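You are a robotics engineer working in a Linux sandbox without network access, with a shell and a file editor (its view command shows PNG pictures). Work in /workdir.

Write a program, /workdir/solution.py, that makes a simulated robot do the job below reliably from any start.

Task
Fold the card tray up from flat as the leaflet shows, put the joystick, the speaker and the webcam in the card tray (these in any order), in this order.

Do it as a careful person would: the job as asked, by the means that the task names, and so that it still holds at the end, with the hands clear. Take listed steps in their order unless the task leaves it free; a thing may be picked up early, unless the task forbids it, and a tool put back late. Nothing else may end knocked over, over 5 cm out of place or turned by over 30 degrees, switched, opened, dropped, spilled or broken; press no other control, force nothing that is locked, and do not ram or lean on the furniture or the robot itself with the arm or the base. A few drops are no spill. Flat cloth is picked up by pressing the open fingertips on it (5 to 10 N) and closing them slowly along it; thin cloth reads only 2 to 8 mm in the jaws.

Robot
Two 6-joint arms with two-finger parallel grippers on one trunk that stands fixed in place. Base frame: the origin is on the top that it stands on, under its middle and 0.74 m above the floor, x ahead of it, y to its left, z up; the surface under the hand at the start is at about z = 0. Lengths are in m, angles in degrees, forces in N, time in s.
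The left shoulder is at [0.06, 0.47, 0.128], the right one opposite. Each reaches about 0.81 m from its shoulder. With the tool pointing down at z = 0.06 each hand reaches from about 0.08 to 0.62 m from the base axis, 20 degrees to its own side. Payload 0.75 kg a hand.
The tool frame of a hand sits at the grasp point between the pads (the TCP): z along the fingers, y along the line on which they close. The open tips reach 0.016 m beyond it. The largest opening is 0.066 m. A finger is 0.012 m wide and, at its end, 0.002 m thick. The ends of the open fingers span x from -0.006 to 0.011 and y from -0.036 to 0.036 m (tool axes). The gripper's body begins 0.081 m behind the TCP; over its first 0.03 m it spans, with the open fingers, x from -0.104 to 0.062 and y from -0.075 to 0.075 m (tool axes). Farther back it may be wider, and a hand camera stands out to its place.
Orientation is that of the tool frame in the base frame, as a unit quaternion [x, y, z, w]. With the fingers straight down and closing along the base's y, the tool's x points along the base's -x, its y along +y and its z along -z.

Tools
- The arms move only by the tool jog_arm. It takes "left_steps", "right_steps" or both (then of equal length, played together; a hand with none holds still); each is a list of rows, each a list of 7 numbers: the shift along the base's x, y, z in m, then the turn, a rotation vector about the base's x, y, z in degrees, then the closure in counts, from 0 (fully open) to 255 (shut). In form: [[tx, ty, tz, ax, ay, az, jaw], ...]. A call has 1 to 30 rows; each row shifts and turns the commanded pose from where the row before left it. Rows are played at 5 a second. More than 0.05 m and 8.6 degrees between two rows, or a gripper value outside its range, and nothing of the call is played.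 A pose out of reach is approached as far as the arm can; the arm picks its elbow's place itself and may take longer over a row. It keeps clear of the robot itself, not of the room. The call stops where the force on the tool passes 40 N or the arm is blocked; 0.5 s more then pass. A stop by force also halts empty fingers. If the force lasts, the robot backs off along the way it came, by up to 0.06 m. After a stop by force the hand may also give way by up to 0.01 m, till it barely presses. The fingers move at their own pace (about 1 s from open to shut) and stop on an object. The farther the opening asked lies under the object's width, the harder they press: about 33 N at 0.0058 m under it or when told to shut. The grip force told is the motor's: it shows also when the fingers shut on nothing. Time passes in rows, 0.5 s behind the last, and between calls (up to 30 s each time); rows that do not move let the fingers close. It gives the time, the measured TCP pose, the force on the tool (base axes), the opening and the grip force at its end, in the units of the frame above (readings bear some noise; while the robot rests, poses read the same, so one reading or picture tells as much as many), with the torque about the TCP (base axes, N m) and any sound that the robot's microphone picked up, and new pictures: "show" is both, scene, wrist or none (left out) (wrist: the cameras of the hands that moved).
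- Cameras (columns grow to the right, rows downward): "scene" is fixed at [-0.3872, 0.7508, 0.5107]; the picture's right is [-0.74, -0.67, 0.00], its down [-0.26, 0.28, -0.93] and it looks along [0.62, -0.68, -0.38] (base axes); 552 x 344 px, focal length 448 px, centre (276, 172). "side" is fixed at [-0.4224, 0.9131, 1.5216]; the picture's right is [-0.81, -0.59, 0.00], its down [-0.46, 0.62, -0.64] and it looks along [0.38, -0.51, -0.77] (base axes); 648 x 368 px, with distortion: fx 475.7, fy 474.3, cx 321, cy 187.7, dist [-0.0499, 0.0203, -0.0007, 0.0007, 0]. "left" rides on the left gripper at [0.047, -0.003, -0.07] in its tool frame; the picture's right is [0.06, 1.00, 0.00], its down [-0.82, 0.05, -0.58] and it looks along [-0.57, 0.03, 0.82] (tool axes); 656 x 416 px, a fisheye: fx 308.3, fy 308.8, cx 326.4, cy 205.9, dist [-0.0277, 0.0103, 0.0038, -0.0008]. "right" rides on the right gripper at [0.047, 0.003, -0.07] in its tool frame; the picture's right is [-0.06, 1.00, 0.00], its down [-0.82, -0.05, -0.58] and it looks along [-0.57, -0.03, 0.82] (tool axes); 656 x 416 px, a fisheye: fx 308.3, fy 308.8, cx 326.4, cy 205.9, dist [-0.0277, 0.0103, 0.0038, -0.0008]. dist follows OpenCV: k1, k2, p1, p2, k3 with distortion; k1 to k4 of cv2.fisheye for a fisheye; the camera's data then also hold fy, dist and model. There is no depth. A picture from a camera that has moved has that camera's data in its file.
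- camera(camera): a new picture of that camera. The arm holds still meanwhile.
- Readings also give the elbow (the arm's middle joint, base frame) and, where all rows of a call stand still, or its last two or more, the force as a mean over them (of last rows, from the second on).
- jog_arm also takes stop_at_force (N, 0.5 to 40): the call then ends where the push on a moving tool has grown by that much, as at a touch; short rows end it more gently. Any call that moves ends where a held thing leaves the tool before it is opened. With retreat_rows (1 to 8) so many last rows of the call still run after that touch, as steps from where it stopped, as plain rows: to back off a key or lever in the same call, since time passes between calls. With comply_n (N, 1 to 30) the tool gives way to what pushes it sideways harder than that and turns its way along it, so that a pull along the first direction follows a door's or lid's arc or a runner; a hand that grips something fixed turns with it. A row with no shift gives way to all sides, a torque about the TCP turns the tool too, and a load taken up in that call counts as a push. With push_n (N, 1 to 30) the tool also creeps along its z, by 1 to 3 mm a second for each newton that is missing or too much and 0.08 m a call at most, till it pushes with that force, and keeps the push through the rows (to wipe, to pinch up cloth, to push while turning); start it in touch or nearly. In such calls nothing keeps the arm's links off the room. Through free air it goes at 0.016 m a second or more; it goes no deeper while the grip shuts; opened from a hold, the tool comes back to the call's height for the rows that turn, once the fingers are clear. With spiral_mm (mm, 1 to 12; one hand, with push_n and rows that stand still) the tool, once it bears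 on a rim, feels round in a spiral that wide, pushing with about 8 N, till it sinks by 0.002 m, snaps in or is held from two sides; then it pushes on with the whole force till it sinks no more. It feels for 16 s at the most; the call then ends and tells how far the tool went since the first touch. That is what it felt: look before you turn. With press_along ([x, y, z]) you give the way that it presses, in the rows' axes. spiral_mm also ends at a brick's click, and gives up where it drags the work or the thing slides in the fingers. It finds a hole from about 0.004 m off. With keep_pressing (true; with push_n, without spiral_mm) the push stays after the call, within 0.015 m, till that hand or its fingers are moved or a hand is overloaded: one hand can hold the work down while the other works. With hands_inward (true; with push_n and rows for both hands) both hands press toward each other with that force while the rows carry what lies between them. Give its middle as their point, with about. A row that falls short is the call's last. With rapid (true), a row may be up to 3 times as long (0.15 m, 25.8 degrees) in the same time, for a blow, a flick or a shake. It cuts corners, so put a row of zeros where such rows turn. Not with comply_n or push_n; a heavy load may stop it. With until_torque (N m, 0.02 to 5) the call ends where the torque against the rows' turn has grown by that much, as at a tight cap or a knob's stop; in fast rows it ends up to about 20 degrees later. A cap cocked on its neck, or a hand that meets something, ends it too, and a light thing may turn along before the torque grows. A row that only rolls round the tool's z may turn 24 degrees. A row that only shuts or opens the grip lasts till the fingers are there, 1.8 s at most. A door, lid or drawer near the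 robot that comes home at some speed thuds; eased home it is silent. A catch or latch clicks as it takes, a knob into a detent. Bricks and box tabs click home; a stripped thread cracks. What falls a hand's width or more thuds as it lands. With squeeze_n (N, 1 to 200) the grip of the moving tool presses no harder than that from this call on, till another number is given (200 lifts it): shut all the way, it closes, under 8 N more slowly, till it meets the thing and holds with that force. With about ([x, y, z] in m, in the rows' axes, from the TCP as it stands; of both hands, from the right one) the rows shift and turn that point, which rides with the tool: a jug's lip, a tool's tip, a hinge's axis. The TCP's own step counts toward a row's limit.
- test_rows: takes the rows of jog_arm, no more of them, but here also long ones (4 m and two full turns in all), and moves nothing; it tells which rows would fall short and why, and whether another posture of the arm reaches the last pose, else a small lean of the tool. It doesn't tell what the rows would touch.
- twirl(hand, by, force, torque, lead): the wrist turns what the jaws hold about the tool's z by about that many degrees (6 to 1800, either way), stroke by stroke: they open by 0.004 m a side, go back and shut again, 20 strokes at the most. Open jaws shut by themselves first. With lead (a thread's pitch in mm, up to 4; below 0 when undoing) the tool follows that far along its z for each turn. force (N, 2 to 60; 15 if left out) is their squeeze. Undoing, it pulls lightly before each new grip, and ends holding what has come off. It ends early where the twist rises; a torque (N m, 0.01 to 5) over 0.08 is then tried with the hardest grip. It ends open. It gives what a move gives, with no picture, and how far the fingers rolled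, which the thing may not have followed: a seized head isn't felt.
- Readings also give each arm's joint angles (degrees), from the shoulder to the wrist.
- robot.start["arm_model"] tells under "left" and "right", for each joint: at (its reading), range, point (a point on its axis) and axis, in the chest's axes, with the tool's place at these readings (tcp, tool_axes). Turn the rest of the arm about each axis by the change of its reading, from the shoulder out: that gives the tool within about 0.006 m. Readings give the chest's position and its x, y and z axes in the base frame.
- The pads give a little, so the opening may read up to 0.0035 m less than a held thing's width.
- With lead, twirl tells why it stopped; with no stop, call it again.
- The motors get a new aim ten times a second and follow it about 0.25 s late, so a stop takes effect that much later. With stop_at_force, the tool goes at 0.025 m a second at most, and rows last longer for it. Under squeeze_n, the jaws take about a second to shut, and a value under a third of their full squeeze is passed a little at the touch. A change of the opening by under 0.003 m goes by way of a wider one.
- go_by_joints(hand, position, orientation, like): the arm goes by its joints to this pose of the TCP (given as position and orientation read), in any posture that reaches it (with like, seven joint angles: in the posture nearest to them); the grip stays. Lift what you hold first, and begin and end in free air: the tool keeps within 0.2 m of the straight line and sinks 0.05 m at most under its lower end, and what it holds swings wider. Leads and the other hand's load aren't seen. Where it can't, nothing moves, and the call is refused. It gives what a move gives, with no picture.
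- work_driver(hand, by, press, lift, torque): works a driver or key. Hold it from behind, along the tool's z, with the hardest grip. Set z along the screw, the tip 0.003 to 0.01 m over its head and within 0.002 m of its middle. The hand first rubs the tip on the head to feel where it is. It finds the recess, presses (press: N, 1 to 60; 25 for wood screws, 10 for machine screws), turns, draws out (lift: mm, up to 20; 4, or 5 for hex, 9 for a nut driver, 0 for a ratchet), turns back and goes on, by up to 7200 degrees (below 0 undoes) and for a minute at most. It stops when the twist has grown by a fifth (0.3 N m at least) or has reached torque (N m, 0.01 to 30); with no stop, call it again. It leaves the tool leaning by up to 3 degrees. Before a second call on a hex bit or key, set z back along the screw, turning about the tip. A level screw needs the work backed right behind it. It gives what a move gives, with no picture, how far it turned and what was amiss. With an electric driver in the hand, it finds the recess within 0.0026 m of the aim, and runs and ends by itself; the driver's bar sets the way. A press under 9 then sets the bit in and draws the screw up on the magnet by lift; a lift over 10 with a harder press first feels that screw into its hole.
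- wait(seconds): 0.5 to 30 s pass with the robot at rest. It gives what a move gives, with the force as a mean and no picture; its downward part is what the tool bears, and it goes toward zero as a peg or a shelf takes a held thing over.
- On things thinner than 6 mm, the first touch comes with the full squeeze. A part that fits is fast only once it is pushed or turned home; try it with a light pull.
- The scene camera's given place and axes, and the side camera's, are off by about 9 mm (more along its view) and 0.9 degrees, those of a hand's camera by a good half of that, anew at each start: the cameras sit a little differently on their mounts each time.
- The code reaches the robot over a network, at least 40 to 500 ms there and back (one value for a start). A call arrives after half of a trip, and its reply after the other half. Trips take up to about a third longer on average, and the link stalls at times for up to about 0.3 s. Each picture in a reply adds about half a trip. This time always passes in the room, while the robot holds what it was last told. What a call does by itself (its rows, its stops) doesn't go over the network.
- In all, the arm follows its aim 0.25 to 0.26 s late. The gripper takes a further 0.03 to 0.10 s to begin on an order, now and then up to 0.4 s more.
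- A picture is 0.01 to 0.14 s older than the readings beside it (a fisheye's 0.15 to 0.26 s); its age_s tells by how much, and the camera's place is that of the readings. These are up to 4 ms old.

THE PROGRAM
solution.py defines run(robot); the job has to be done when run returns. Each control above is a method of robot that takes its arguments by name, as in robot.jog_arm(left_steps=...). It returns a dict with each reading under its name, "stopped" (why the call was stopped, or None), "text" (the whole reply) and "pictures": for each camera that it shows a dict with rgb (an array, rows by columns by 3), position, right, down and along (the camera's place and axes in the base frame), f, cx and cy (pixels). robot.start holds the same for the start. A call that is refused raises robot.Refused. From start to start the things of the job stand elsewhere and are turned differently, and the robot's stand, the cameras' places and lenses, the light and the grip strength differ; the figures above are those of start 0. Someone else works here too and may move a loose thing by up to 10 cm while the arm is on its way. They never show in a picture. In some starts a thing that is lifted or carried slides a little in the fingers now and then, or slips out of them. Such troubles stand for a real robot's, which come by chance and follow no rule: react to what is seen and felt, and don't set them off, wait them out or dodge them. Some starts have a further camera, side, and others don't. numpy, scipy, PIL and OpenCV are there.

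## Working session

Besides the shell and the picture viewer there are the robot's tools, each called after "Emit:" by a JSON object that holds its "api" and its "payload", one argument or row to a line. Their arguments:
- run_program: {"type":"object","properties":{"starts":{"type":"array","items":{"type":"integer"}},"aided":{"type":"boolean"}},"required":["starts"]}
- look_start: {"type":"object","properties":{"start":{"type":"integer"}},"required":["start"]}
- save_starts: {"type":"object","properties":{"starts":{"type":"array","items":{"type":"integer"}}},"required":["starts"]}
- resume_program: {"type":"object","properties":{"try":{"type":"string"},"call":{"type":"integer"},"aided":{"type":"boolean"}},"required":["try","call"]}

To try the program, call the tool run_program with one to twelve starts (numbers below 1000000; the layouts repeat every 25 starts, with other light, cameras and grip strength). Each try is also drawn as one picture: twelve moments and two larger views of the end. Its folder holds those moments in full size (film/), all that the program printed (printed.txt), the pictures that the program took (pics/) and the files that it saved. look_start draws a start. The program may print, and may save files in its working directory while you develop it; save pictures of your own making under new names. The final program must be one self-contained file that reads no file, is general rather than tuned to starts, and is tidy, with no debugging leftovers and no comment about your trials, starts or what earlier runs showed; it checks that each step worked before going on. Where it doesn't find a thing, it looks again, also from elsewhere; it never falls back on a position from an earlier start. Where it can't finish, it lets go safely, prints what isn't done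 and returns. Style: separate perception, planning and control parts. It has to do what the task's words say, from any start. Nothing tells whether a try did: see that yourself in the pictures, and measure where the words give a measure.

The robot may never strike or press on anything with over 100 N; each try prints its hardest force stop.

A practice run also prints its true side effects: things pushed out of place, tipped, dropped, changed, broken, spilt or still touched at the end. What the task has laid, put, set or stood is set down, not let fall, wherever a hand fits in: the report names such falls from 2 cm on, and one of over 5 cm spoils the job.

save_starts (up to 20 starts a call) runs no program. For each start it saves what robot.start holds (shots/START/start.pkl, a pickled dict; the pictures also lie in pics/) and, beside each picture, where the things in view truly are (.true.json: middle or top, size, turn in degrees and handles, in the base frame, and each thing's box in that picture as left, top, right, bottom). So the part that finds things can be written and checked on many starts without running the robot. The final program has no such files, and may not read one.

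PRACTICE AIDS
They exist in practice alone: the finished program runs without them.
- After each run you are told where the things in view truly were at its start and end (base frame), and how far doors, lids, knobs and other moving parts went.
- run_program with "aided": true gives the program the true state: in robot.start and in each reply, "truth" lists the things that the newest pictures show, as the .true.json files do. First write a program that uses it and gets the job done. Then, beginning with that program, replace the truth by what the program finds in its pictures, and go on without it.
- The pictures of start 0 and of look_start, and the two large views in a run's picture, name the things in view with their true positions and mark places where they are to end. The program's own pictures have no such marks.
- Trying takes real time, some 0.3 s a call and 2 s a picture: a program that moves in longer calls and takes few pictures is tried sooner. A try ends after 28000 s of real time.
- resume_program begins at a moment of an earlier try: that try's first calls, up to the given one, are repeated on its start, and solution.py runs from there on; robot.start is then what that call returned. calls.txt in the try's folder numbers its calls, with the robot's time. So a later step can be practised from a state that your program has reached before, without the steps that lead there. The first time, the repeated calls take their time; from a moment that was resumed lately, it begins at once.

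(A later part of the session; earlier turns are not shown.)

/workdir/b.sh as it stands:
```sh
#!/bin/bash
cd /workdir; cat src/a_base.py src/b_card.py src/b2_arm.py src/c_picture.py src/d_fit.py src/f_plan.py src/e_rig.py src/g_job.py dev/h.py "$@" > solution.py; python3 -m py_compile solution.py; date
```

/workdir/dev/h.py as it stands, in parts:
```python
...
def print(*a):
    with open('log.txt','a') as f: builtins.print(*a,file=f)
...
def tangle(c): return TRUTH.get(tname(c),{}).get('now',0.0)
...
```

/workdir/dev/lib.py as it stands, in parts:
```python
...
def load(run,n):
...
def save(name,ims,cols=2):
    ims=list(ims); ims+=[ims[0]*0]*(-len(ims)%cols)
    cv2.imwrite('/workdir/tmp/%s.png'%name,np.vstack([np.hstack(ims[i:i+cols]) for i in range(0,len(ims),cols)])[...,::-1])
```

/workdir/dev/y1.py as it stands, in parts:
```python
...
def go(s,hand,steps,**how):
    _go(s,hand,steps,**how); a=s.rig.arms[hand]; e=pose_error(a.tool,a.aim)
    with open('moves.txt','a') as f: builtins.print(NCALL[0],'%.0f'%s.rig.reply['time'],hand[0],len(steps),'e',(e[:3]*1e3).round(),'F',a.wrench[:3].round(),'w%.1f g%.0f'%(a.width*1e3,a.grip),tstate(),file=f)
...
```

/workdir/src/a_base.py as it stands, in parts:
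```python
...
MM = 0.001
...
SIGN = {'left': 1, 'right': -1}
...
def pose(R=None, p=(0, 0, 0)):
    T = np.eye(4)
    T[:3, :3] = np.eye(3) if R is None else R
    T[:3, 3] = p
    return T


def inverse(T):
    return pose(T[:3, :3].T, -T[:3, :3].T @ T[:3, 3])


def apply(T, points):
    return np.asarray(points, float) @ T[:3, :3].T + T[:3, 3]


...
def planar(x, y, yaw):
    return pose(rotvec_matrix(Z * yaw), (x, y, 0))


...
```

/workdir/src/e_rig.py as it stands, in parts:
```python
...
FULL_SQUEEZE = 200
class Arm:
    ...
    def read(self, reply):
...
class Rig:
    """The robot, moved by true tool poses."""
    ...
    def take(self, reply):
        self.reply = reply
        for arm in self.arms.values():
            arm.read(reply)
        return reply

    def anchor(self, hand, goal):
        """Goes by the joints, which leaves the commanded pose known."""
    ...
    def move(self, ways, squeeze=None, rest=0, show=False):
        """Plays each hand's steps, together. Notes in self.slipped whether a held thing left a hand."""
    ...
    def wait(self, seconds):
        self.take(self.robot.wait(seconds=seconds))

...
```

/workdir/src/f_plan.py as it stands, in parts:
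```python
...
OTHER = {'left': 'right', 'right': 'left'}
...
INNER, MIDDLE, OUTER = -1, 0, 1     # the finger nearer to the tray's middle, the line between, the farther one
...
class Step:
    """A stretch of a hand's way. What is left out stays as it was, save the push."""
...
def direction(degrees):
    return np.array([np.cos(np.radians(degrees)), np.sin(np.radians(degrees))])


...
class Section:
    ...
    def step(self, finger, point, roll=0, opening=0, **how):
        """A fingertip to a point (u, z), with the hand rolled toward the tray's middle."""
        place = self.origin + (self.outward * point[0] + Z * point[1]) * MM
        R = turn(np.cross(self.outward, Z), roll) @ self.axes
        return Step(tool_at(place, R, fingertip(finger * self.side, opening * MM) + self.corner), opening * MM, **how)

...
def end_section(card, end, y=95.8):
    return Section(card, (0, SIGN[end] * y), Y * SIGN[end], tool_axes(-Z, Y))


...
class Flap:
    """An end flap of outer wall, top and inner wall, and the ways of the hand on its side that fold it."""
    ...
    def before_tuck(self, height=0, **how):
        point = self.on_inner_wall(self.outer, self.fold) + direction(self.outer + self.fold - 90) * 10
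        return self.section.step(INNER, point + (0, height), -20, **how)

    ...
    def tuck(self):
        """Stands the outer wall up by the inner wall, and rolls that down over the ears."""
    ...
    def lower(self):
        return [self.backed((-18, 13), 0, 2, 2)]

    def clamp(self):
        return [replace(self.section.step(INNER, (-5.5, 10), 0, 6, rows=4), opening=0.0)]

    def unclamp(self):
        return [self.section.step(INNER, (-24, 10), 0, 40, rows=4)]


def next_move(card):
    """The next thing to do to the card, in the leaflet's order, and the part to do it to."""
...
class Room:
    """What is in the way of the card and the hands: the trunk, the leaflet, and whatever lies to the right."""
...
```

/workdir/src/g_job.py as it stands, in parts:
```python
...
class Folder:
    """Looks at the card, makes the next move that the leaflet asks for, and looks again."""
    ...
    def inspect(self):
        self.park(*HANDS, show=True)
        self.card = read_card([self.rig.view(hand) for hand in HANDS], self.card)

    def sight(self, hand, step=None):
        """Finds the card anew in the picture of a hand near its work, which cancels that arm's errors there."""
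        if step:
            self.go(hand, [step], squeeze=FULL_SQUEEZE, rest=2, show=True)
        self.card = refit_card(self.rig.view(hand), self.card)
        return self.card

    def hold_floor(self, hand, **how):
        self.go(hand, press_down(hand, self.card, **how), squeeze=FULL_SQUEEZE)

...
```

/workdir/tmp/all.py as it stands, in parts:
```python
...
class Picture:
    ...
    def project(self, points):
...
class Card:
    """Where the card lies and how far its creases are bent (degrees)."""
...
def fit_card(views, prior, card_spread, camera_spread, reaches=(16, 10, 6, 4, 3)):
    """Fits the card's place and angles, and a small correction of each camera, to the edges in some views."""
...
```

Emit:
{"api": "run_program", "payload": {
  "starts": [12,0,7],
  "aided": true
}}

```text
start 12: the program ran to its end; ended at 596 s after 184 calls; force stops 0; side effects: none; picture: runs/034_start12/film.png
truly, at the start (base frame, m): card tray middle [0.182, 0.06, 0.001], turned -87.0 degrees; joystick middle [0.115, -0.256, 0.02], turned -65.0 degrees; card tray inside top [0.186, 0.06, 0.002], turned -87.0 degrees; speaker middle [0.173, -0.229, 0.014], turned -65.0 degrees; webcam middle [0.234, -0.2, 0.018], turned -65.0 degrees; purple plug middle [0.536, 0.501, 0.007], turned 90.0 degrees; purple plug middle [0.536, 0.559, 0.007], turned 90.0 degrees; purple lead middle [0.648, 0.53, 0.003]; kit parts tray middle [0.169, -0.231, 0.006], turned -65.0 degrees; white plug middle [0.536, 0.733, 0.007], turned 90.0 degrees; folding leaflet middle [0.422, 0.121, 0.133], turned -92.0 degrees; yellow lead middle [0.648, 0.646, 0.003]; wiring chart middle [0.286, 0.82, 0.133], turned 90.0 degrees; card tray left back ear middle [0.263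, 0.187, 0.001], turned to 0.0 degrees (shut 90.0, open 0.0); card tray left inner wall middle [0.172, 0.23, 0.001], turned to 0.0 degrees (shut 90.0, open 0.0); white plug middle [0.536, 0.791, 0.007], turned 90.0 degrees
truly, at the end (base frame, m): card tray middle [0.172, 0.045, 0.001], turned -81.0 degrees; joystick middle [0.116, -0.257, 0.02], turned -65.0 degrees; card tray inside top [0.176, 0.046, 0.002], turned -81.0 degrees; speaker middle [0.174, -0.23, 0.014], turned -65.0 degrees; webcam middle [0.235, -0.201, 0.018], turned -65.0 degrees; card tray right inner wall middle [0.195, -0.092, 0.04], turned to 51.2 degrees (shut 90.0, open 0.0); card tray right wall top middle [0.195, -0.096, 0.015], turned to 37.4 degrees (shut 90.0, open 0.0); card tray right back ear middle [0.232, -0.045, 0.03], turned to 81.0 degrees (shut 90.0, open 0.0); card tray right front ear middle [0.146, -0.056, 0.028], turned to 84.9 degrees (shut 90.0, open 0.0); card tray left back ear middle [0.2, 0.149, 0.03], turned to 81.1 degrees (shut 90.0, open 0.0); card tray left front ear middle [0.116, 0.133, 0.028], turned to 85.0 degrees (shut 90.0, open 0.0); card tray left inner wall middle [0.145, 0.213, 0.005], turned to 10.0 degrees (shut 90.0, open 0.0); card tray right outer wall middle [0.191, -0.072, 0.007], turned to 15.2 degrees (shut 90.0, open 0.0); card tray left wall top middle [0.149, 0.189, 0.001], turned to 0.2 degrees (shut 90.0, open 0.0); card tray left outer wall middle [0.153, 0.163, 0.001], turned to 0.0 degrees (shut 90.0, open 0.0); kit parts tray middle [0.17, -0.231, 0.006], turned -65.0 degrees
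truly, parts that move: card tray left back ear turns from 90 (shut) to 0 (open) degrees: 0 at the start, -10.6 to 140 on the way, 81.1 at the end; card tray left inner wall turns from 90 (shut) to 0 (open) degrees: 0 at the start, 0 to 30.1 on the way, 10 at the end; card tray left wall top turns from 90 (shut) to 0 (open) degrees: 0 at the start, 0 to 10 on the way, 0.2 at the end; card tray left outer wall turns from 90 (shut) to 0 (open) degrees: 0 at the start, -0.1 to 0.5 on the way, 0 at the end; card tray left front ear turns from 90 (shut) to 0 (open) degrees: 0 at the start, -26.5 to 146.1 on the way, 85 at the end; card tray right inner wall turns from 90 (shut) to 0 (open) degrees: 0 at the start, 0 to 106.2 on the way, 51.2 at the end; card tray right wall top turns from 90 (shut) to 0 (open) degrees: 0 at the start, 0 to 92 on the way, 37.4 at the end; card tray right outer wall turns from 90 (shut) to 0 (open) degrees: 0 at the start, -0.2 to 89.7 on the way, 15.2 at the end

start 0: the program ran to its end; ended at 189 s after 92 calls; force stops 0; side effects: none; picture: runs/034_start0/film.png
truly, at the start (base frame, m): card tray middle [0.133, 0.041, 0.001], turned -94.0 degrees; joystick middle [0.126, -0.238, 0.02], turned -110.0 degrees; card tray inside top [0.137, 0.041, 0.002], turned -94.0 degrees; speaker middle [0.186, -0.26, 0.014], turned -110.0 degrees; webcam middle [0.25, -0.283, 0.018], turned -110.0 degrees; purple plug middle [0.536, 0.501, 0.007], turned 90.0 degrees; purple plug middle [0.536, 0.559, 0.007], turned 90.0 degrees; yellow plug middle [0.538, 0.617, 0.007], turned 90.0 degrees; kit parts tray middle [0.182, -0.258, 0.006], turned -110.0 degrees; yellow plug middle [0.538, 0.675, 0.007], turned 90.0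 degrees; purple lead middle [0.648, 0.53, 0.003]; white plug middle [0.536, 0.733, 0.007], turned 90.0 degrees; yellow lead middle [0.648, 0.646, 0.003]; wiring chart middle [0.286, 0.82, 0.133], turned 90.0 degrees; white plug middle [0.536, 0.791, 0.007], turned 90.0 degrees; folding leaflet middle [0.412, 0.075, 0.133], turned -95.0 degrees
truly, at the end (base frame, m): card tray middle [0.129, 0.046, 0.001], turned -99.0 degrees; joystick middle [0.126, -0.238, 0.02], turned -110.0 degrees; card tray inside top [0.132, 0.045, 0.002], turned -99.0 degrees; speaker middle [0.186, -0.26, 0.014], turned -110.0 degrees; webcam middle [0.25, -0.283, 0.018], turned -110.0 degrees; card tray right inner wall middle [0.101, -0.122, 0.001], turned to 0.0 degrees (shut 90.0, open 0.0); card tray left inner wall middle [0.156, 0.215, 0.001], turned to -0.0 degrees (shut 90.0, open 0.0); card tray right wall top middle [0.105, -0.097, 0.001], turned to 0.0 degrees (shut 90.0, open 0.0); card tray left wall top middle [0.152, 0.189, 0.001], turned to -0.0 degrees (shut 90.0, open 0.0); card tray right outer wall middle [0.109, -0.072, 0.001], turned to 0.1 degrees (shut 90.0, open 0.0); card tray left outer wall middle [0.148, 0.164, 0.001], turned to 0.2 degrees (shut 90.0, open 0.0); card tray right back ear middle [0.195, -0.089, 0.007], turned to 0.2 degrees (shut 90.0, open 0.0); card tray left back ear middle [0.234, 0.153, 0.007], turned to 0.3 degrees (shut 90.0, open 0.0); card tray right front ear middle [0.022, -0.061, 0.001], turned to 0.2 degrees (shut 90.0, open 0.0); card tray left front ear middle [0.061, 0.181, 0.001], turned to 0.3 degrees (shut 90.0, open 0.0); kit parts tray middle [0.182, -0.258, 0.006], turned -110.0 degrees
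truly, parts that move: card tray left inner wall turns from 90 (shut) to 0 (open) degrees: 0 at the start, 0 to 0 on the way, -0 at the end; card tray left wall top turns from 90 (shut) to 0 (open) degrees: 0 at the start, 0 to 0 on the way, -0 at the end; card tray left outer wall turns from 90 (shut) to 0 (open) degrees: 0 at the start, 0 to 0.4 on the way, 0.2 at the end; card tray left back ear turns from 90 (shut) to 0 (open) degrees: 0 at the start, 0 to 0.3 on the way, 0.3 at the end; card tray left front ear turns from 90 (shut) to 0 (open) degrees: 0 at the start, 0 to 0.3 on the way, 0.3 at the end; card tray right inner wall turns from 90 (shut) to 0 (open) degrees: 0 at the start, 0 to 0 on the way, 0 at the end; card tray right wall top turns from 90 (shut) to 0 (open) degrees: 0 at the start, 0 to 0 on the way, 0 at the end; card tray right back ear turns from 90 (shut) to 0 (open) degrees: 0 at the start, 0 to 0.2 on the way, 0.2 at the end

start 7: the program ran to its end; ended at 124 s after 61 calls; force stops 0; side effects: none; picture: runs/034_start7/film.png
truly, at the start (base frame, m): card tray middle [0.152, 0.112, 0.001], turned -99.0 degrees; joystick middle [0.112, -0.312, 0.02], turned -34.0 degrees; card tray inside top [0.156, 0.112, 0.002], turned -99.0 degrees; speaker middle [0.147, -0.259, 0.014], turned -34.0 degrees; webcam middle [0.185, -0.202, 0.018], turned -34.0 degrees; folding leaflet middle [0.402, 0.08, 0.133], turned -80.0 degrees; card tray right back ear middle [0.221, -0.022, 0.001], turned to 0.0 degrees (shut 90.0, open 0.0); card tray back wall middle [0.241, 0.099, 0.001], turned to 0.0 degrees (shut 90.0, open 0.0); card tray right outer wall middle [0.134, -0.006, 0.001], turned to 0.0 degrees (shut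 90.0, open 0.0); card tray right wall top middle [0.13, -0.031, 0.001], turned to 0.0 degrees (shut 90.0, open 0.0); card tray right inner wall middle [0.127, -0.056, 0.001], turned to 0.0 degrees (shut 90.0, open 0.0); card tray left back ear middle [0.257, 0.22, 0.001], turned to 0.0 degrees (shut 90.0, open 0.0); card tray right front ear middle [0.047, 0.004, 0.001], turned to 0.0 degrees (shut 90.0, open 0.0); card tray left outer wall middle [0.17, 0.23, 0.001], turned to 0.0 degrees (shut 90.0, open 0.0); card tray front wall middle [0.064, 0.126, 0.001], turned to 0.0 degrees (shut 90.0, open 0.0); card tray left wall top middle [0.174, 0.256, 0.001], turned to 0.0 degrees (shut 90.0, open 0.0)
truly, at the end (base frame, m): card tray middle [0.139, 0.111, 0.001], turned -97.0 degrees; joystick middle [0.112, -0.312, 0.02], turned -34.0 degrees; card tray inside top [0.143, 0.11, 0.002], turned -97.0 degrees; speaker middle [0.147, -0.259, 0.014], turned -34.0 degrees; webcam middle [0.185, -0.202, 0.018], turned -34.0 degrees; card tray right inner wall middle [0.119, -0.059, 0.001], turned to -0.0 degrees (shut 90.0, open 0.0); card tray right wall top middle [0.122, -0.034, 0.001], turned to -0.0 degrees (shut 90.0, open 0.0); card tray left inner wall middle [0.159, 0.28, 0.001], turned to -0.0 degrees (shut 90.0, open 0.0); card tray left wall top middle [0.156, 0.255, 0.001], turned to -0.0 degrees (shut 90.0, open 0.0); card tray right outer wall middle [0.125, -0.008, 0.001], turned to 0.2 degrees (shut 90.0, open 0.0); card tray left outer wall middle [0.153, 0.229, 0.001], turned to 0.1 degrees (shut 90.0, open 0.0); card tray right back ear middle [0.212, -0.021, 0.007], turned to 0.4 degrees (shut 90.0, open 0.0); card tray left back ear middle [0.24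, 0.222, 0.006], turned to 0.0 degrees (shut 90.0, open 0.0); card tray right front ear middle [0.037, -0.001, 0.001], turned to 0.4 degrees (shut 90.0, open 0.0); card tray left front ear middle [0.066, 0.242, 0.001], turned to 0.4 degrees (shut 90.0, open 0.0); card tray back wall middle [0.227, 0.1, 0.007], turned to 14.0 degrees (shut 90.0, open 0.0)
truly, parts that move: card tray right back ear turns from 90 (shut) to 0 (open) degrees: 0 at the start, 0 to 0.5 on the way, 0.4 at the end; card tray back wall turns from 90 (shut) to 0 (open) degrees: 0 at the start, 0 to 36.2 on the way, 14 at the end; card tray right outer wall turns from 90 (shut) to 0 (open) degrees: 0 at the start, 0 to 0.4 on the way, 0.2 at the end; card tray right wall top turns from 90 (shut) to 0 (open) degrees: 0 at the start, 0 to 0 on the way, -0 at the end; card tray right inner wall turns from 90 (shut) to 0 (open) degrees: 0 at the start, 0 to 0 on the way, -0 at the end; card tray left back ear turns from 90 (shut) to 0 (open) degrees: 0 at the start, 0 to 0.1 on the way, 0 at the end; card tray right front ear turns from 90 (shut) to 0 (open) degrees: 0 at the start, 0 to 0.4 on the way, 0.4 at the end; card tray left outer wall turns from 90 (shut) to 0 (open) degrees: 0 at the start, 0 to 0.3 on the way, 0.1 at the end
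```

```bash
cd /workdir && for s in 12 0 7; do cat runs/034_start$s/log.txt | cut -c1-230; done
```

```text
    -> [186.4  57.7   3.1] (182 60 1 y3 t0) 
27 raise_wall back 0 call 9 v13
    -> [182.9  56.8   1.6] (178 59 1 y2 t0) b~4
57 raise_wall back 1 call 22 v17
    -> [182.3  54.5  -0.1] (178 57 1 y0 t0) b~17
87 fold_wall back 0 call 35 v21
    -> [182.8  54.6  -0.1] (177 57 1 y0 t0) b~84
116 slide [225.  70.   0.] call 43 v24
    -> [212.5  61.8  -5. ] (207 64 1 y-5 t0) b=83
126 slide [225.  70.   0.] call 46 v26
    -> [219.   66.7  -5. ] (213 68 1 y-5 t0) b~83
136 raise_wall front 0 call 49 v28
    -> [217.1  66.5  -4.6] (211 69 1 y-5 t0) f~18 b~83
166 fold_wall front 0 call 62 v32
    -> [216.3  64.9  -4.7] (212 67 1 y-5 t0) f~88 b~83 lf=-11 rf=-11
195 fold_ears left 0 call 70 v35
    -> [215.7  64.5  -4.6] (211 66 1 y-5 t0) f~80 b~69 lf=86 lb=82 rf=-11
236 slide [185.  70.   0.] call 79 v38
    -> [186.7  73.   -2.8] (182 75 1 y-3 t0) f~80 b~69 lf=85 lb=81 rf=-11
245 fold_wall back 1 call 82 v40
    -> [177.4  75.5   1.9] (172 77 1 y2 t0) f~80 b~84 lf=85 lb=81 rf=-11
275 fold_ears right 0 call 90 v43
    -> [176.2  77.6   2.2] (172 79 1 y2 t0) f~80 b~69 lf=85 lb=81 rf=84 rb=81
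315 fold_wall back 2 call 99 v46
    -> [166.5  77.    6.4] (162 79 1 y6 t0) f~83 b~84 lf=85 lb=81 rf=67 rb=76
344 raise_flap right 0 call 107 v49
    -> [168.8  82.2   4. ] (166 85 1 y4 t0) f~83 b~91 lf=85 lb=81 rf=67 rb=81 ri=8
367 stand_flap right 0 call 114 v52
    -> [170.5  83.3   4.1] (166 85 1 y4 t0) f~79 b~81 lf=85 lb=81 rf=84 rb=81 ro=46 rt=4 ri=11
394 crease_flap right 0 call 121 v55
    -> [171.1  88.9   4. ] (167 91 1 y4 t0) f=79 b~81 lf=85 lb=81 rf=84 rb=81 ro=38 rt=44 ri=8
423 tuck_flap right 0 call 130 v58
    -> [170.1  90.1   4.4] (166 92 1 y4 t0) f~86 b=85 lf=85 lb=80 rf=90 rb=90 ro=90 rt=74 ri=105
453 slide [170.  90.   0.] call 139 v61
    -> [170.8  89.9   4.4] (167 92 1 y4 t0) f~86 b=84 lf=85 lb=80 rf=84 rb=83 ro=51 rt=49 ri=61
462 slide [170.  90.   0.] call 142 v63
    -> [171.8  88.3   4.3] (168 90 1 y4 t0) f=86 b~84 lf=85 lb=80 rf=84 rb=83 ro=50 rt=48 ri=61
472 slide [170.  90.   0.] call 145 v65
    -> [171.9  88.4   3.9] (167 90 1 y4 t0) f=86 b~84 lf=85 lb=80 rf=84 rb=83 ro=50 rt=48 ri=61
481 raise_flap left 0 call 148 v67
    -> [176.5  84.7   5.9] (172 87 1 y6 t0) f=88 b~84 lf=86 lb=82 rf=86 rb=83 li=10 ro=50 rt=48 ri=61
506 tuck_flap right 1 call 157 v70
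    -> [173.3  63.7   9.1] (169 65 1 y9 t0) f=85 b~82 lf=85 lb=81 rf=98 rb=97 li=10 ro=27 rt=77 ri=96
536 tuck_flap right 2 call 166 v73
    -> [175.2  45.9   9.2] (171 48 1 y9 t0) f~83 b~81 lf=85 lb=81 rf=84 rb=81 li=10 ro=16 rt=49 ri=61
565 tuck_flap right 3 call 175 v76
    -> [176.6  43.1   9.2] (172 45 1 y9 t0) f~79 b~75 lf=85 lb=81 rf=85 rb=81 li=10 ro=15 rt=37 ri=51
line 1356, in run line 1388, in run line 1174, in fold <run_path>.Failure: could not tuck the flap (right) [] (172 45 1 y9 t0) f~79 b~75 lf=85 lb=81 rf=85 rb=81 li=10 ro=15 rt=37 ri=51
    -> [123.3  37.5  -4.9] (133 41 1 y-4 t0) 
25 raise_wall back 0 call 9 v13
    -> [123.8  37.9  -7.3] (134 42 1 y-6 t0) 
53 raise_wall back 1 call 22 v17
    -> [118.9  41.   -6.9] (128 45 1 y-6 t0) 
71 raise_wall back 2 call 31 v21
    -> [118.6  42.7  -8.5] (128 46 1 y-8 t0) 
99 raise_wall back 3 call 44 v25
    -> [118.9  42.  -10.1] (129 46 1 y-9 t0) b~14
126 fold_wall back 0 call 56 v29
fold_wall back: a pose is out of reach
    -> [119.  42. -10.] (129 46 1 y-9 t0) b~14
141 fold_wall back 1 call 65 v32
fold_wall back: a pose is out of reach
    -> [118.9  41.9 -10.1] (129 46 1 y-9 t0) b~14
158 fold_wall back 2 call 74 v35
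fold_wall back: a pose is out of reach
    -> [119.   42.  -10.1] (129 46 1 y-9 t0) b~14
173 fold_wall back 3 call 83 v38
fold_wall back: a pose is out of reach
    -> [118.7  42.  -10. ] (129 46 1 y-9 t0) b~14
line 1356, in run line 1388, in run line 1174, in fold <run_path>.Failure: could not fold the wall (back) [] (129 46 1 y-9 t0) b~14
    -> [154.8 112.4  -8.7] (152 112 1 y-9 t0) 
25 slide [140. 120.   0.] call 9 v13
    -> [137.9 124.   -5.8] (135 124 1 y-6 t0) 
34 raise_wall back 0 call 12 v15
    -> [136.9 124.2  -7.3] (134 124 1 y-7 t0) b=14
60 fold_wall back 0 call 25 v19
fold_wall back: a pose is out of reach
    -> [138.7 122.3  -7.1] (136 122 1 y-7 t0) b=14
76 fold_wall back 1 call 34 v22
fold_wall back: a pose is out of reach
    -> [140.3 118.4  -7.1] (138 118 1 y-7 t0) b=14
92 fold_wall back 2 call 43 v25
fold_wall back: a pose is out of reach
    -> [141.5 113.4  -6.8] (139 113 1 y-7 t0) b=14
108 fold_wall back 3 call 52 v28
fold_wall back: a pose is out of reach
    -> [141.7 110.8  -6.8] (139 111 1 y-7 t0) b=14
line 1356, in run line 1388, in run line 1174, in fold <run_path>.Failure: could not fold the wall (back) [] (139 111 1 y-7 t0) b=14
```

```bash
cd /workdir && awk '$1>=128 && $1<=146' runs/034_start12/moves.txt | cut -c1-170; cat > tmp/t.py <<'E'
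exec(open('/workdir/dev/lib.py').read())
vs=[load('034_start12',n) for n in (59,60,61,62)]
save('o',[v.raw for v in vs])
E
python3 tmp/t.py; ls runs/034_start12 | grep -v pkl
```

```text
129 419 r 3 e [ 1.  2. -0.] F [-1.  0. -5.] w40.2 g0 (167 91 1 y4 t0) f=79 b=81 lf=85 lb=81 rf=84 rb=81 ro=38 rt=44 ri=8
131 428 r 1 e [2. 1. 1.] F [4. 8. 0.] w0.0 g21 (167 91 1 y4 t0) f~79 b=81 lf=85 lb=81 rf=84 rb=81 ro=38 rt=44 ri=8
132 432 l 4 e [-2. -0.  0.] F [ 2. -7. 20.] w49.7 g0 (167 91 1 y4 t0) f=79 b=81 lf=85 lb=81 rf=84 rb=81 ro=38 rt=44 ri=8
133 437 r 10 e [ 2. -0. -1.] F [-2. -8.  0.] w28.3 g0 (167 91 1 y4 t0) f=86 b=86 lf=85 lb=81 rf=89 rb=89 ro=87 rt=78 ri=64
135 441 r 1 e [ 1. -0. -1.] F [-1. -8.  0.] w19.2 g1 (167 90 1 y4 t0) f=86 b=86 lf=85 lb=81 rf=90 rb=90 ro=89 rt=92 ri=69
136 444 r 1 e [1. 2. 2.] F [ 2.  8. -2.] w5.8 g16 (166 93 2 y4 t0) f=86 b=85 lf=85 lb=80 rf=90 rb=90 ro=90 rt=74 ri=106
137 446 r 1 e [1. 2. 2.] F [ 0.  6. -2.] w5.1 g27 (166 93 2 y4 t0) f=86 b=85 lf=85 lb=80 rf=90 rb=90 ro=90 rt=74 ri=106
138 448 r 1 e [ 1.  0. -0.] F [-1. -8. -1.] w40.3 g0 (166 92 1 y4 t0) f=86 b=85 lf=85 lb=80 rf=90 rb=90 ro=90 rt=74 ri=105
140 457 l 4 e [-4. -2.  1.] F [ 3. -4. 12.] w60.4 g0 (166 92 1 y4 t0) f=86 b=85 lf=85 lb=80 rf=90 rb~90 ro=90 rt=73 ri=105
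141 459 l 3 e [-7. -1.  1.] F [-5.  6. 14.] w59.7 g0 (166 92 1 y4 t0) f=86 b=85 lf=85 lb=80 rf=90 rb~90 ro=90 rt=73 ri=105
143 467 l 4 e [-1. -1.  1.] F [ 3. -2. 14.] w59.4 g0 (167 92 1 y4 t0) f=86 b=84 lf=85 lb=80 rf=84 rb=83 ro~51 rt=49 ri=61
144 469 l 3 e [-4.  1.  1.] F [-4.  8. 20.] w59.6 g0 (166 91 1 y4 t0) f=86 b=84 lf=85 lb=80 rf=84 rb=83 ro~51 rt=48 ri=61
146 476 l 4 e [-2. -1.  1.] F [ 2. -1. 12.] w59.4 g0 (167 90 1 y4 t0) f=86 b=84 lf=85 lb=80 rf=84 rb=83 ro~50 rt=48 ri=61
calls.txt
film
film.png
log.txt
moves.txt
pics
printed.txt
solution.py
```

View /workdir/tmp/o.png

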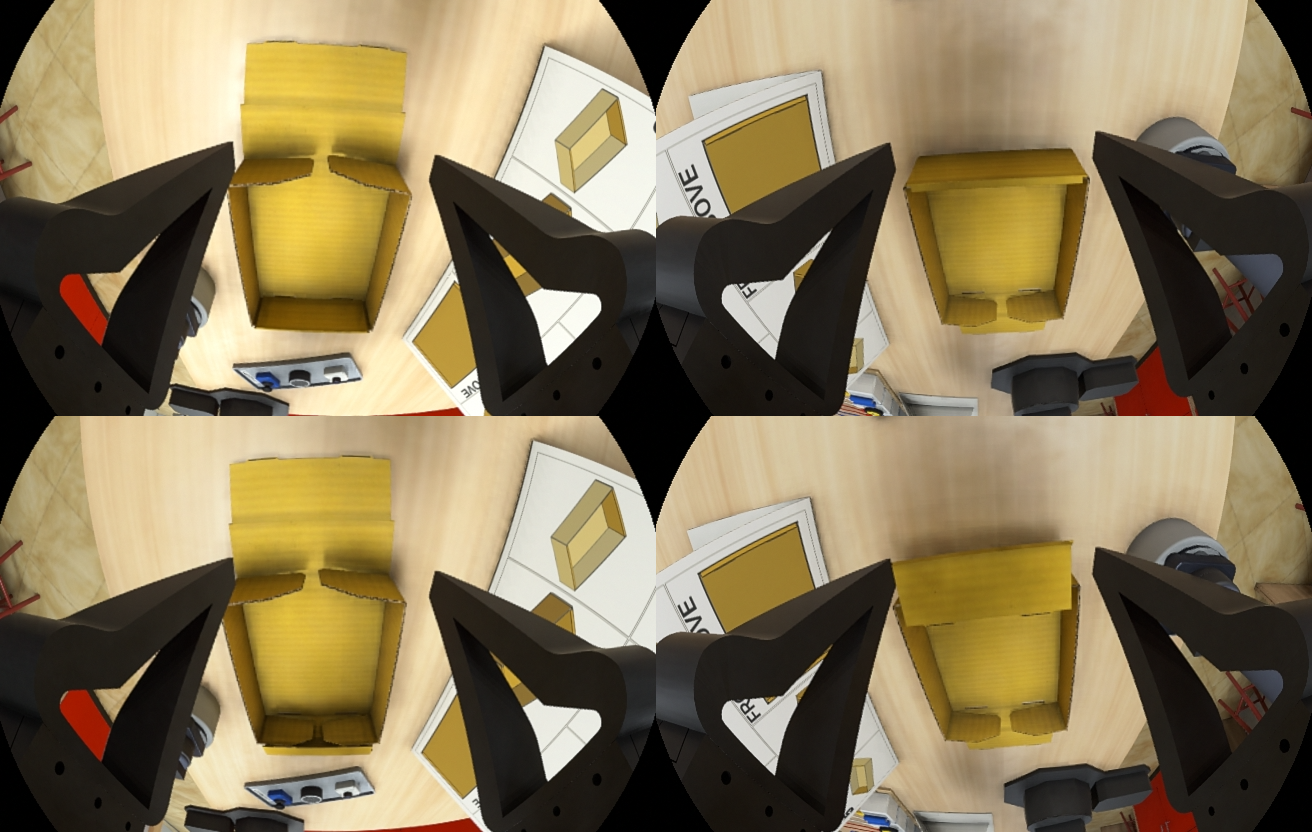

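```bash
cd /workdir && cat > tmp/t.py <<'E'
exec(open('/workdir/dev/lib.py').read())
def rect(v,card,cam,x0,x1,y0,y1,s=10,z=1.5):
    xs=np.arange(x0,x1,1/s); ys=np.arange(y1,y0,-1/s); P=np.stack([*np.meshgrid(xs,ys),np.full((len(ys),len(xs)),z)],-1)*MM
    px=np.float32(v.picture.project(apply(inverse(cam)@card.frame,P)))
    im=cv2.remap(v.raw,px[...,0],px[...,1],cv2.INTER_CUBIC)
    for y in range(int(np.ceil(y0)),int(y1)):
        if y%5==0: r=int((y1-y)*s); cv2.line(im,(0,r),(14,r),(255,0,0)); cv2.putText(im,str(y),(16,r+4),0,.4,(255,0,0))
    for x in range(int(x0),int(x1)):
        if x%10==0: c=int((x-x0)*s); cv2.line(im,(c,0),(c,8),(255,0,0)); cv2.putText(im,str(x),(c,20),0,.4,(255,0,0))
    return im
ims=[]
for run,n in (('034_start12',13),('034_start12',67),('034_start0',13),('034_start12',49)):
    v=load(run,n); f=fit_card([v],v.card,np.r_[.02,.02,.1,np.full(12,1e-3)],np.r_[[.003]*3,[.02]*3],(30,16,8,4,3)); print(v.hand,f.matched,apply(inverse(f.card.frame),f.cameras[0][:3,3])*1e3)
    s=SIGN[v.hand]
    if n==13: ims.append(rect(v,f.card,f.cameras[0],-65,65,*sorted((s*82,s*104))))
    else: ims.append(rect(v,f.card,f.cameras[0],-65,65,*sorted((s*182,s*204))))
save('o',ims,1)
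E
python3 tmp/t.py
```

```text
left 121 [ 80.1 126.2 140.5]
left 32 [-43.  156.9 144.4]
left 121 [ 87.1 129.9 143.7]
right 40 [ -41.2 -166.9  144.8]
```

View /workdir/tmp/o.png

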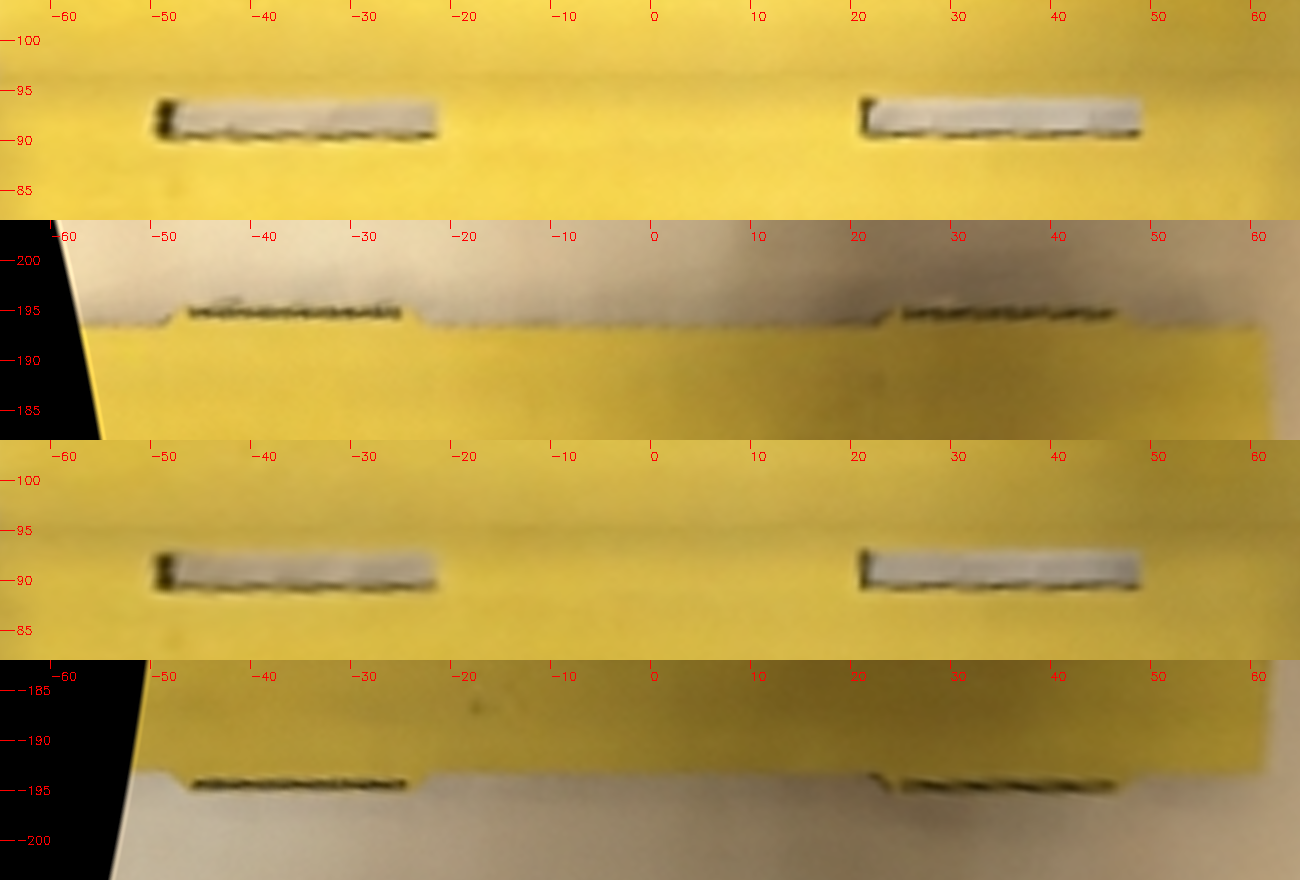

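```bash
cd /workdir && cat > dev/r.py <<'E'
def resumed(robot,run,place,anchor=True):
    import glob,types
    st=pickle.load(open('/workdir/shots/%d/start.pkl'%(int(run.split('start')[-1])%25),'rb'))
    rig=Rig(types.SimpleNamespace(start=st)); rig.robot=robot; rig.take(robot.start)
    for f in sorted(glob.glob('/workdir/runs/%s/v*.pkl'%run))[10:14]:
        d=pickle.load(open(f,'rb')); a=rig.arms[d['hand']]; a.offsets=d['offsets']; a.mount=d['mount']
    for a in rig.arms.values(): a.command=a.read_pose; a.aim=a.tool; a.opening=min(a.width,0.066)
    rig.move({h:[Step(pose(a.aim[:3,:3],a.aim[:3,3]+Z*0.03))] for h,a in rig.arms.items()})
    for h,a in rig.arms.items(): rig.anchor(h,a.read_pose)
    card=Card(np.array(place)*[1e-3,1e-3,1/57.3])
    j=Folder(rig,card,Room({h:a.shoulder for h,a in rig.arms.items()},planar(0.5,0,0),card)); j.inspect()
    return j
def exact(j,end,tag):
    o,t,i=(tangle(end+' '+p) for p in('outer','top','inner')); a=j.rig.arms[end]
    tip=direction(o)*46.9+direction(o+t)*4.7+direction(o+t+i)*47.4+(0,.75)
    print(tag,'%.1f %.1f %.1f tab u %.2f z %.2f'%(o,t,i,*tip),'w %.1f g %.0f'%(a.width*1e3,a.grip),'F',a.wrench[:3].round(),'finger',end_section(j.card,end).tip(a,INNER),'ears %.0f %.0f walls %.0f %.0f'%(tangle(end+' front'),tangle(end+' back'),tangle('front'),tangle('back')))
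E
cat > dev/y3.py <<'E'
@guarded
def run(robot):
    s=resumed(robot,'034_start12',(171,89,4)); end='right'; rig=s.rig
    while next_move(s.card)[0]!='tuck_flap':
        n,p=next_move(s.card); getattr(s,n)(p,0); s.inspect()
    flap = Flap(s.sight(end, Flap(s.card, end).before_tuck(40)), end); S=flap.section
    s.hold_floor(OTHER[end], tilt=24)
    s.go(end, flap.tuck()); exact(s,end,'tuck')
    s.go(end, flap.lower()); exact(s,end,'lower')
    s.go(end, flap.clamp(), squeeze=20, rest=4); exact(s,end,'clamp')
    s.go(end, [Step()], squeeze=FULL_SQUEEZE, rest=4); exact(s,end,'clamp200')
    for z,roll in((6,0),(5,4),(5,8)):
        s.go(end,[S.step(INNER,(-12,z),roll,22,rows=4)],rest=2); exact(s,end,'open')
        s.go(end,[replace(S.step(INNER,(-5.5,z),roll,6+roll*.75,rows=4),opening=0.0)],rest=4); exact(s,end,'clamp %d %d'%(z,roll))
    s.go(end, flap.unclamp(), rest=3); exact(s,end,'unclamp')
    s.inspect(); rig.wait(10); s.inspect(); exact(s,end,'end')
E
./b.sh dev/y1.py dev/r.py dev/y3.py; sed -n 128,132p runs/034_start12/calls.txt
```

```text
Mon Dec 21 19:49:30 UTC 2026
128 414.8 s wait
129 418.6 s jog_arm
130 423.1 s jog_arm
131 427.9 s jog_arm
132 431.5 s jog_arm
```

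Emit:
{"api": "resume_program", "payload": {
  "try": "034_start12",
  "call": 130,
  "aided": true
}}

```text
start 12: the program ran to its end; ended at 425 s after 6 calls; force stops 0; side effects: none; picture: runs/035_start12/film.png
truly, at the start (base frame, m): card tray middle [0.182, 0.06, 0.001], turned -87.0 degrees; joystick middle [0.115, -0.256, 0.02], turned -65.0 degrees; card tray inside top [0.186, 0.06, 0.002], turned -87.0 degrees; speaker middle [0.173, -0.229, 0.014], turned -65.0 degrees; webcam middle [0.234, -0.2, 0.018], turned -65.0 degrees; purple plug middle [0.536, 0.501, 0.007], turned 90.0 degrees; purple plug middle [0.536, 0.559, 0.007], turned 90.0 degrees; purple lead middle [0.648, 0.53, 0.003]; kit parts tray middle [0.169, -0.231, 0.006], turned -65.0 degrees; white plug middle [0.536, 0.733, 0.007], turned 90.0 degrees; folding leaflet middle [0.422, 0.121, 0.133], turned -92.0 degrees; yellow lead middle [0.648, 0.646, 0.003]; wiring chart middle [0.286, 0.82, 0.133], turned 90.0 degrees; card tray left back ear middle [0.263, 0.187, 0.001], turned to 0.0 degrees (shut 90.0, open 0.0); card tray left inner wall middle [0.172, 0.23, 0.001], turned to 0.0 degrees (shut 90.0, open 0.0); white plug middle [0.536, 0.791, 0.007], turned 90.0 degrees
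truly, at the end (base frame, m): card tray middle [0.165, 0.086, 0.001], turned -80.0 degrees; joystick middle [0.115, -0.256, 0.02], turned -65.0 degrees; card tray inside top [0.169, 0.087, 0.002], turned -80.0 degrees; speaker middle [0.173, -0.229, 0.014], turned -65.0 degrees; webcam middle [0.235, -0.2, 0.018], turned -65.0 degrees; card tray left front ear middle [0.057, 0.191, 0.001], turned to 0.3 degrees (shut 90.0, open 0.0); card tray right front ear middle [0.1, -0.05, 0.001], turned to 0.2 degrees (shut 90.0, open 0.0); card tray front wall middle [0.077, 0.07, 0.001], turned to 0.2 degrees (shut 90.0, open 0.0); card tray left outer wall middle [0.144, 0.204, 0.001], turned to 0.0 degrees (shut 90.0, open 0.0); card tray right outer wall middle [0.186, -0.032, 0.001], turned to 0.2 degrees (shut 90.0, open 0.0); card tray left wall top middle [0.139, 0.229, 0.001], turned to 0.0 degrees (shut 90.0, open 0.0); card tray right wall top middle [0.191, -0.057, 0.001], turned to 1.2 degrees (shut 90.0, open 0.0); card tray left back ear middle [0.186, 0.189, 0.026], turned to 81.7 degrees (shut 90.0, open 0.0); card tray left inner wall middle [0.135, 0.254, 0.001], turned to -0.0 degrees (shut 90.0, open 0.0); card tray right inner wall middle [0.195, -0.082, 0.002], turned to 0.1 degrees (shut 90.0, open 0.0); card tray right back ear middle [0.254, -0.022, 0.023], turned to -1.3 degrees (shut 90.0, open 0.0)
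truly, parts that move: card tray left back ear turns from 90 (shut) to 0 (open) degrees: 0 at the start, -13.2 to 141.5 on the way, 81.7 at the end; card tray left inner wall turns from 90 (shut) to 0 (open) degrees: 0 at the start, 0 to 0 on the way, -0 at the end; card tray left wall top turns from 90 (shut) to 0 (open) degrees: 0 at the start, 0 to 0 on the way, 0 at the end; card tray left outer wall turns from 90 (shut) to 0 (open) degrees: 0 at the start, 0 to 0.3 on the way, 0 at the end; card tray left front ear turns from 90 (shut) to 0 (open) degrees: 0 at the start, 0 to 0.3 on the way, 0.3 at the end; card tray right inner wall turns from 90 (shut) to 0 (open) degrees: 0 at the start, -0.4 to 0.5 on the way, 0.1 at the end; card tray right wall top turns from 90 (shut) to 0 (open) degrees: 0 at the start, 0 to 1.4 on the way, 1.2 at the end; card tray right outer wall turns from 90 (shut) to 0 (open) degrees: 0 at the start, -0.1 to 0.3 on the way, 0.2 at the end
```

```bash
cd /workdir && cat runs/035*/log.txt | cut -c1-230
```

```text
    -> [170.3  84.1  10.2] (165 86 1 y10 t0) b=85 lb=82
420 raise_wall front 0 call 5 v3
line 1356, in run line 1404, in run line 1371, in g line 1235, in raise_wall line 1063, in move line 1088, in play <run_path>.Failure: a pose is out of reach ["right hand out of reach, approached as far as the arm can: row 3 (row 
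```

```bash
cd /workdir && awk '$1>=70 && $1<=79' runs/034_start12/moves.txt | cut -c1-170; echo; awk '$1<=34' runs/034_start12/moves.txt | cut -c1-120; echo; cat runs/034_start0/moves.txt | head -36 | cut -c1-120; echo; sed -n 1,14p runs/034_start7/moves.txt | cut -c1-120;  tail -3 runs/035*/log.txt | cut -c150-500
```

```text
71 199 l 1 e [1. 1. 0.] F [-0. -1.  4.] w29.9 g0 (212 67 1 y-5 t0) f=88 b~83 lf=-11 rf=-11
72 203 r 4 e [-2. -0.  0.] F [ 2.  2. 22.] w49.6 g0 (212 67 1 y-5 t0) f=88 b=83 lf=-11 rf=-11
73 208 l 20 e [-1.  2.  0.] F [-1.  3.  0.] w5.6 g0 (211 67 1 y-4 t0) f=80 b=83 lf=146 rf=-11
75 217 l 9 e [ 0. -1.  1.] F [ 0.  0. -5.] w12.6 g0 (211 67 1 y-4 t0) f=80 b=83 lf=86 rf=-11
76 223 l 20 e [-2.  0.  1.] F [-5.  5. -0.] w3.5 g0 (211 66 1 y-5 t0) f=80 b=66 lf=86 lb=139 rf=-11
78 232 l 9 e [-2. -2.  1.] F [ 0.  2. -4.] w12.9 g0 (211 66 1 y-5 t0) f=80 b=69 lf=86 lb=82 rf=-11

14 37 l 2 e [ 1.  0. -0.] F [ 3. -3. 24.] w65.8 g0 (182 60 1 y3 t0) 
15 39 l 1 e [-0.  0. -0.] F [ 6. -5. 12.] w62.1 g7 (182 60 1 y3 t0) 
16 40 l 2 e [ 0.  0. -0.] F [ 5. -6. 12.] w61.8 g7 (182 60 1 y3 t0) b=6
17 42 r 2 e [ 0. -0.  0.] F [ 2.  4. 14.] w66.0 g0 (182 60 1 y3 t0) b=6
18 44 r 1 e [ 0. -1.  0.] F [6. 6. 4.] w55.3 g6 (181 60 1 y3 t0) b=7
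19 47 l 3 e [-1.  1.  0.] F [-0. -0. -5.] w65.4 g0 (180 60 1 y3 t0) b=6
20 52 r 12 e [ 0. -5. -1.] F [-0.  1.  8.] w49.2 g0 (180 58 1 y2 t0) b=4
21 54 r 3 e [ 2.  0. -1.] F [-2.  2. -5.] w57.1 g0 (178 59 1 y2 t0) b=4
27 67 l 2 e [-0.  1.  0.] F [-2.  1. 21.] w65.3 g0 (178 59 1 y2 t0) b=4
28 70 l 1 e [3. 1. 0.] F [ 6. -5. 10.] w59.4 g7 (180 59 1 y2 t0) b=4
29 71 l 2 e [ 3.  1. -0.] F [ 6. -6. 11.] w58.9 g6 (181 58 1 y2 t0) b=9
30 72 r 2 e [ 1. -0.  0.] F [-1. -0. 15.] w65.7 g0 (181 58 1 y2 t0) b=9
31 74 r 1 e [ 2. -1.  0.] F [6. 8. 5.] w57.6 g7 (180 59 1 y2 t0) b=10
32 77 l 3 e [ 0.  0. -0.] F [-1.  1. -4.] w66.0 g0 (178 58 1 y2 t0) b=9
33 82 r 12 e [ 3. -6. -1.] F [2. 4. 8.] w51.6 g3 (179 57 1 y0 t0) b=41
34 84 r 3 e [ 1. -0. -0.] F [-1. -0. -6.] w59.6 g0 (178 57 1 y0 t0) b=17

14 34 l 2 e [ 1. -0.  1.] F [-3. -0. 23.] w65.4 g0 (133 42 1 y-4 t0) 
15 36 l 1 e [ 2. -0.  1.] F [ 5. -5. 14.] w62.2 g9 (134 42 1 y-4 t0) 
16 37 l 2 e [2. 0. 1.] F [ 5. -7. 13.] w61.7 g8 (134 42 1 y-4 t0) b=5
17 38 r 2 e [-1. -0.  1.] F [ 0.  4. 10.] w65.8 g0 (134 42 1 y-4 t0) b=5
18 41 r 1 e [ 3. -2.  2.] F [3. 5. 5.] w53.7 g6 (134 42 1 y-4 t0) b=6
19 43 l 3 e [ 1.  0. -3.] F [-1.  0. -4.] w65.7 g0 (132 41 1 y-5 t0) b=5
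20 48 r 12 e [-1. -5. -1.] F [ 0. -4. 20.] w48.6 g0 (134 41 1 y-6 t0) 
21 50 r 3 e [0. 0. 2.] F [-1. -0. -6.] w56.5 g0 (134 42 1 y-6 t0) 
27 62 l 2 e [-1. -2.  2.] F [ 0. -3. 23.] w65.6 g0 (134 42 1 y-6 t0) 
28 64 l 1 e [ 1. -1.  2.] F [ 1. -3. 13.] w59.4 g1 (132 42 1 y-6 t0) 
29 66 l 2 e [ 2. -0.  1.] F [  6. -10.   9.] w55.0 g2 (132 43 1 y-6 t0) b=2
30 68 l 3 e [ 2. -0.  1.] F [ 0. -0. -3.] w62.8 g0 (128 45 1 y-6 t0) 
36 80 l 2 e [0. 1. 1.] F [-1.  2. 20.] w65.6 g0 (128 45 1 y-6 t0) 
37 82 l 1 e [0. 2. 1.] F [ 4. -7. 12.] w63.0 g8 (129 45 1 y-6 t0) 
38 83 l 2 e [0. 1. 1.] F [ 4. -8. 10.] w62.7 g8 (129 45 1 y-6 t0) b=6
39 85 r 2 e [ 0. -2.  1.] F [2. 3. 8.] w65.8 g1 (129 45 1 y-6 t0) b=6
40 87 r 1 e [ 1. -3.  1.] F [3. 3. 2.] w53.2 g3 (127 45 1 y-7 t0) b=7
41 89 l 3 e [1. 2. 1.] F [-1. -0. -5.] w66.2 g0 (126 45 1 y-6 t0) b=6
42 94 r 12 e [-1. -3. -1.] F [-1. -6. 18.] w49.5 g0 (128 46 1 y-8 t0) 
43 96 r 3 e [2. 0. 4.] F [-1.  0. -6.] w57.1 g0 (128 46 1 y-8 t0) 
48 107 l 2 e [-0. -1.  1.] F [ 1. -4. 23.] w65.9 g0 (128 46 1 y-8 t0) 
49 109 l 1 e [ 0. -1.  1.] F [ 4. -3. 12.] w62.9 g8 (129 46 1 y-8 t0) 
50 110 l 2 e [-0. -0.  1.] F [ 6. -8. 12.] w62.8 g7 (129 46 1 y-7 t0) b=6
51 111 r 2 e [-3. -1.  0.] F [ 3.  2. 10.] w65.7 g0 (129 46 1 y-7 t0) b=6
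52 114 r 1 e [ 0. -2.  1.] F [3. 1. 7.] w56.3 g7 (129 46 1 y-7 t0) b=6
53 116 l 3 e [-1. -2. -2.] F [-1. -0. -4.] w65.6 g0 (128 46 1 y-7 t0) b=6
54 120 r 12 e [-1. -4. -0.] F [ 2. -2. 19.] w51.6 g4 (129 46 1 y-9 t0) b=37
55 123 r 3 e [-3. -1. -1.] F [-1.  1. -5.] w59.3 g0 (129 46 1 y-9 t0) b=14
57 128 l 1 e [ 1.  2. -2.] F [-4.  6.  0.] w44.9 g0 (129 46 1 y-9 t0) b=14
66 144 l 1 e [-0. -1.  3.] F [-5.  6.  0.] w44.8 g0 (129 46 1 y-9 t0) b=14
75 160 l 1 e [ 1.  1. -3.] F [-4.  6.  1.] w44.6 g0 (129 46 1 y-9 t0) b=14
84 176 l 1 e [-0.  4.  1.] F [-5.  6.  1.] w44.4 g0 (129 46 1 y-9 t0) b=14

10 29 l 4 e [-1. -0. -1.] F [ 3. -4. 17.] w60.0 g0 (152 112 1 y-9 t0) 
11 31 l 3 e [-2.  3. -1.] F [ 2. -3. 10.] w59.9 g0 (135 124 1 y-6 t0) 
17 42 l 2 e [ 1.  2. -1.] F [ 2. -2. 16.] w65.8 g0 (135 124 1 y-6 t0) 
18 44 l 1 e [ 1.  2. -1.] F [ 6. -3. 10.] w62.0 g5 (135 124 1 y-6 t0) 
19 45 l 2 e [ 0.  2. -1.] F [ 5. -5. 11.] w62.1 g5 (135 124 1 y-6 t0) b=6
20 46 r 2 e [ 1. -1.  0.] F [ 1.  2. 14.] w66.1 g0 (135 124 1 y-6 t0) b=6
21 48 r 1 e [ 0. -1.  0.] F [4. 8. 4.] w57.6 g9 (135 124 1 y-6 t0) b=6
22 51 l 3 e [0. 1. 1.] F [-1. -0. -6.] w66.0 g0 (134 124 1 y-6 t0) b=6
23 55 r 12 e [ 2. -4. -1.] F [ 0. -4. 22.] w51.4 g2 (135 124 1 y-7 t0) b=36
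24 58 r 3 e [ 1.  0. -1.] F [-1. -0. -5.] w59.3 g0 (134 124 1 y-7 t0) b=14
26 63 l 1 e [ 2.  2. -0.] F [-6.  4.  0.] w44.8 g0 (134 124 1 y-7 t0) b=14
35 79 l 1 e [ 1. -0. -1.] F [-5.  4.  0.] w45.2 g0 (136 122 1 y-7 t0) b=14
44 95 l 1 e [ 0.  0. -1.] F [-4.  5.  0.] w45.0 g0 (138 118 1 y-7 t0) b=14
53 111 l 1 e [ 2.  0. -2.] F [-5.  6. -0.] w45.1 g0 (139 113 1 y-7 t0) b=14


of reach ["right hand out of reach, approached as far as the arm can: row 3 (row 3: the arm would meet the robot's body; short by 0.005 m and 0.0 degrees)"] (165 86 1 y10 t0) b~85 lb=82
```

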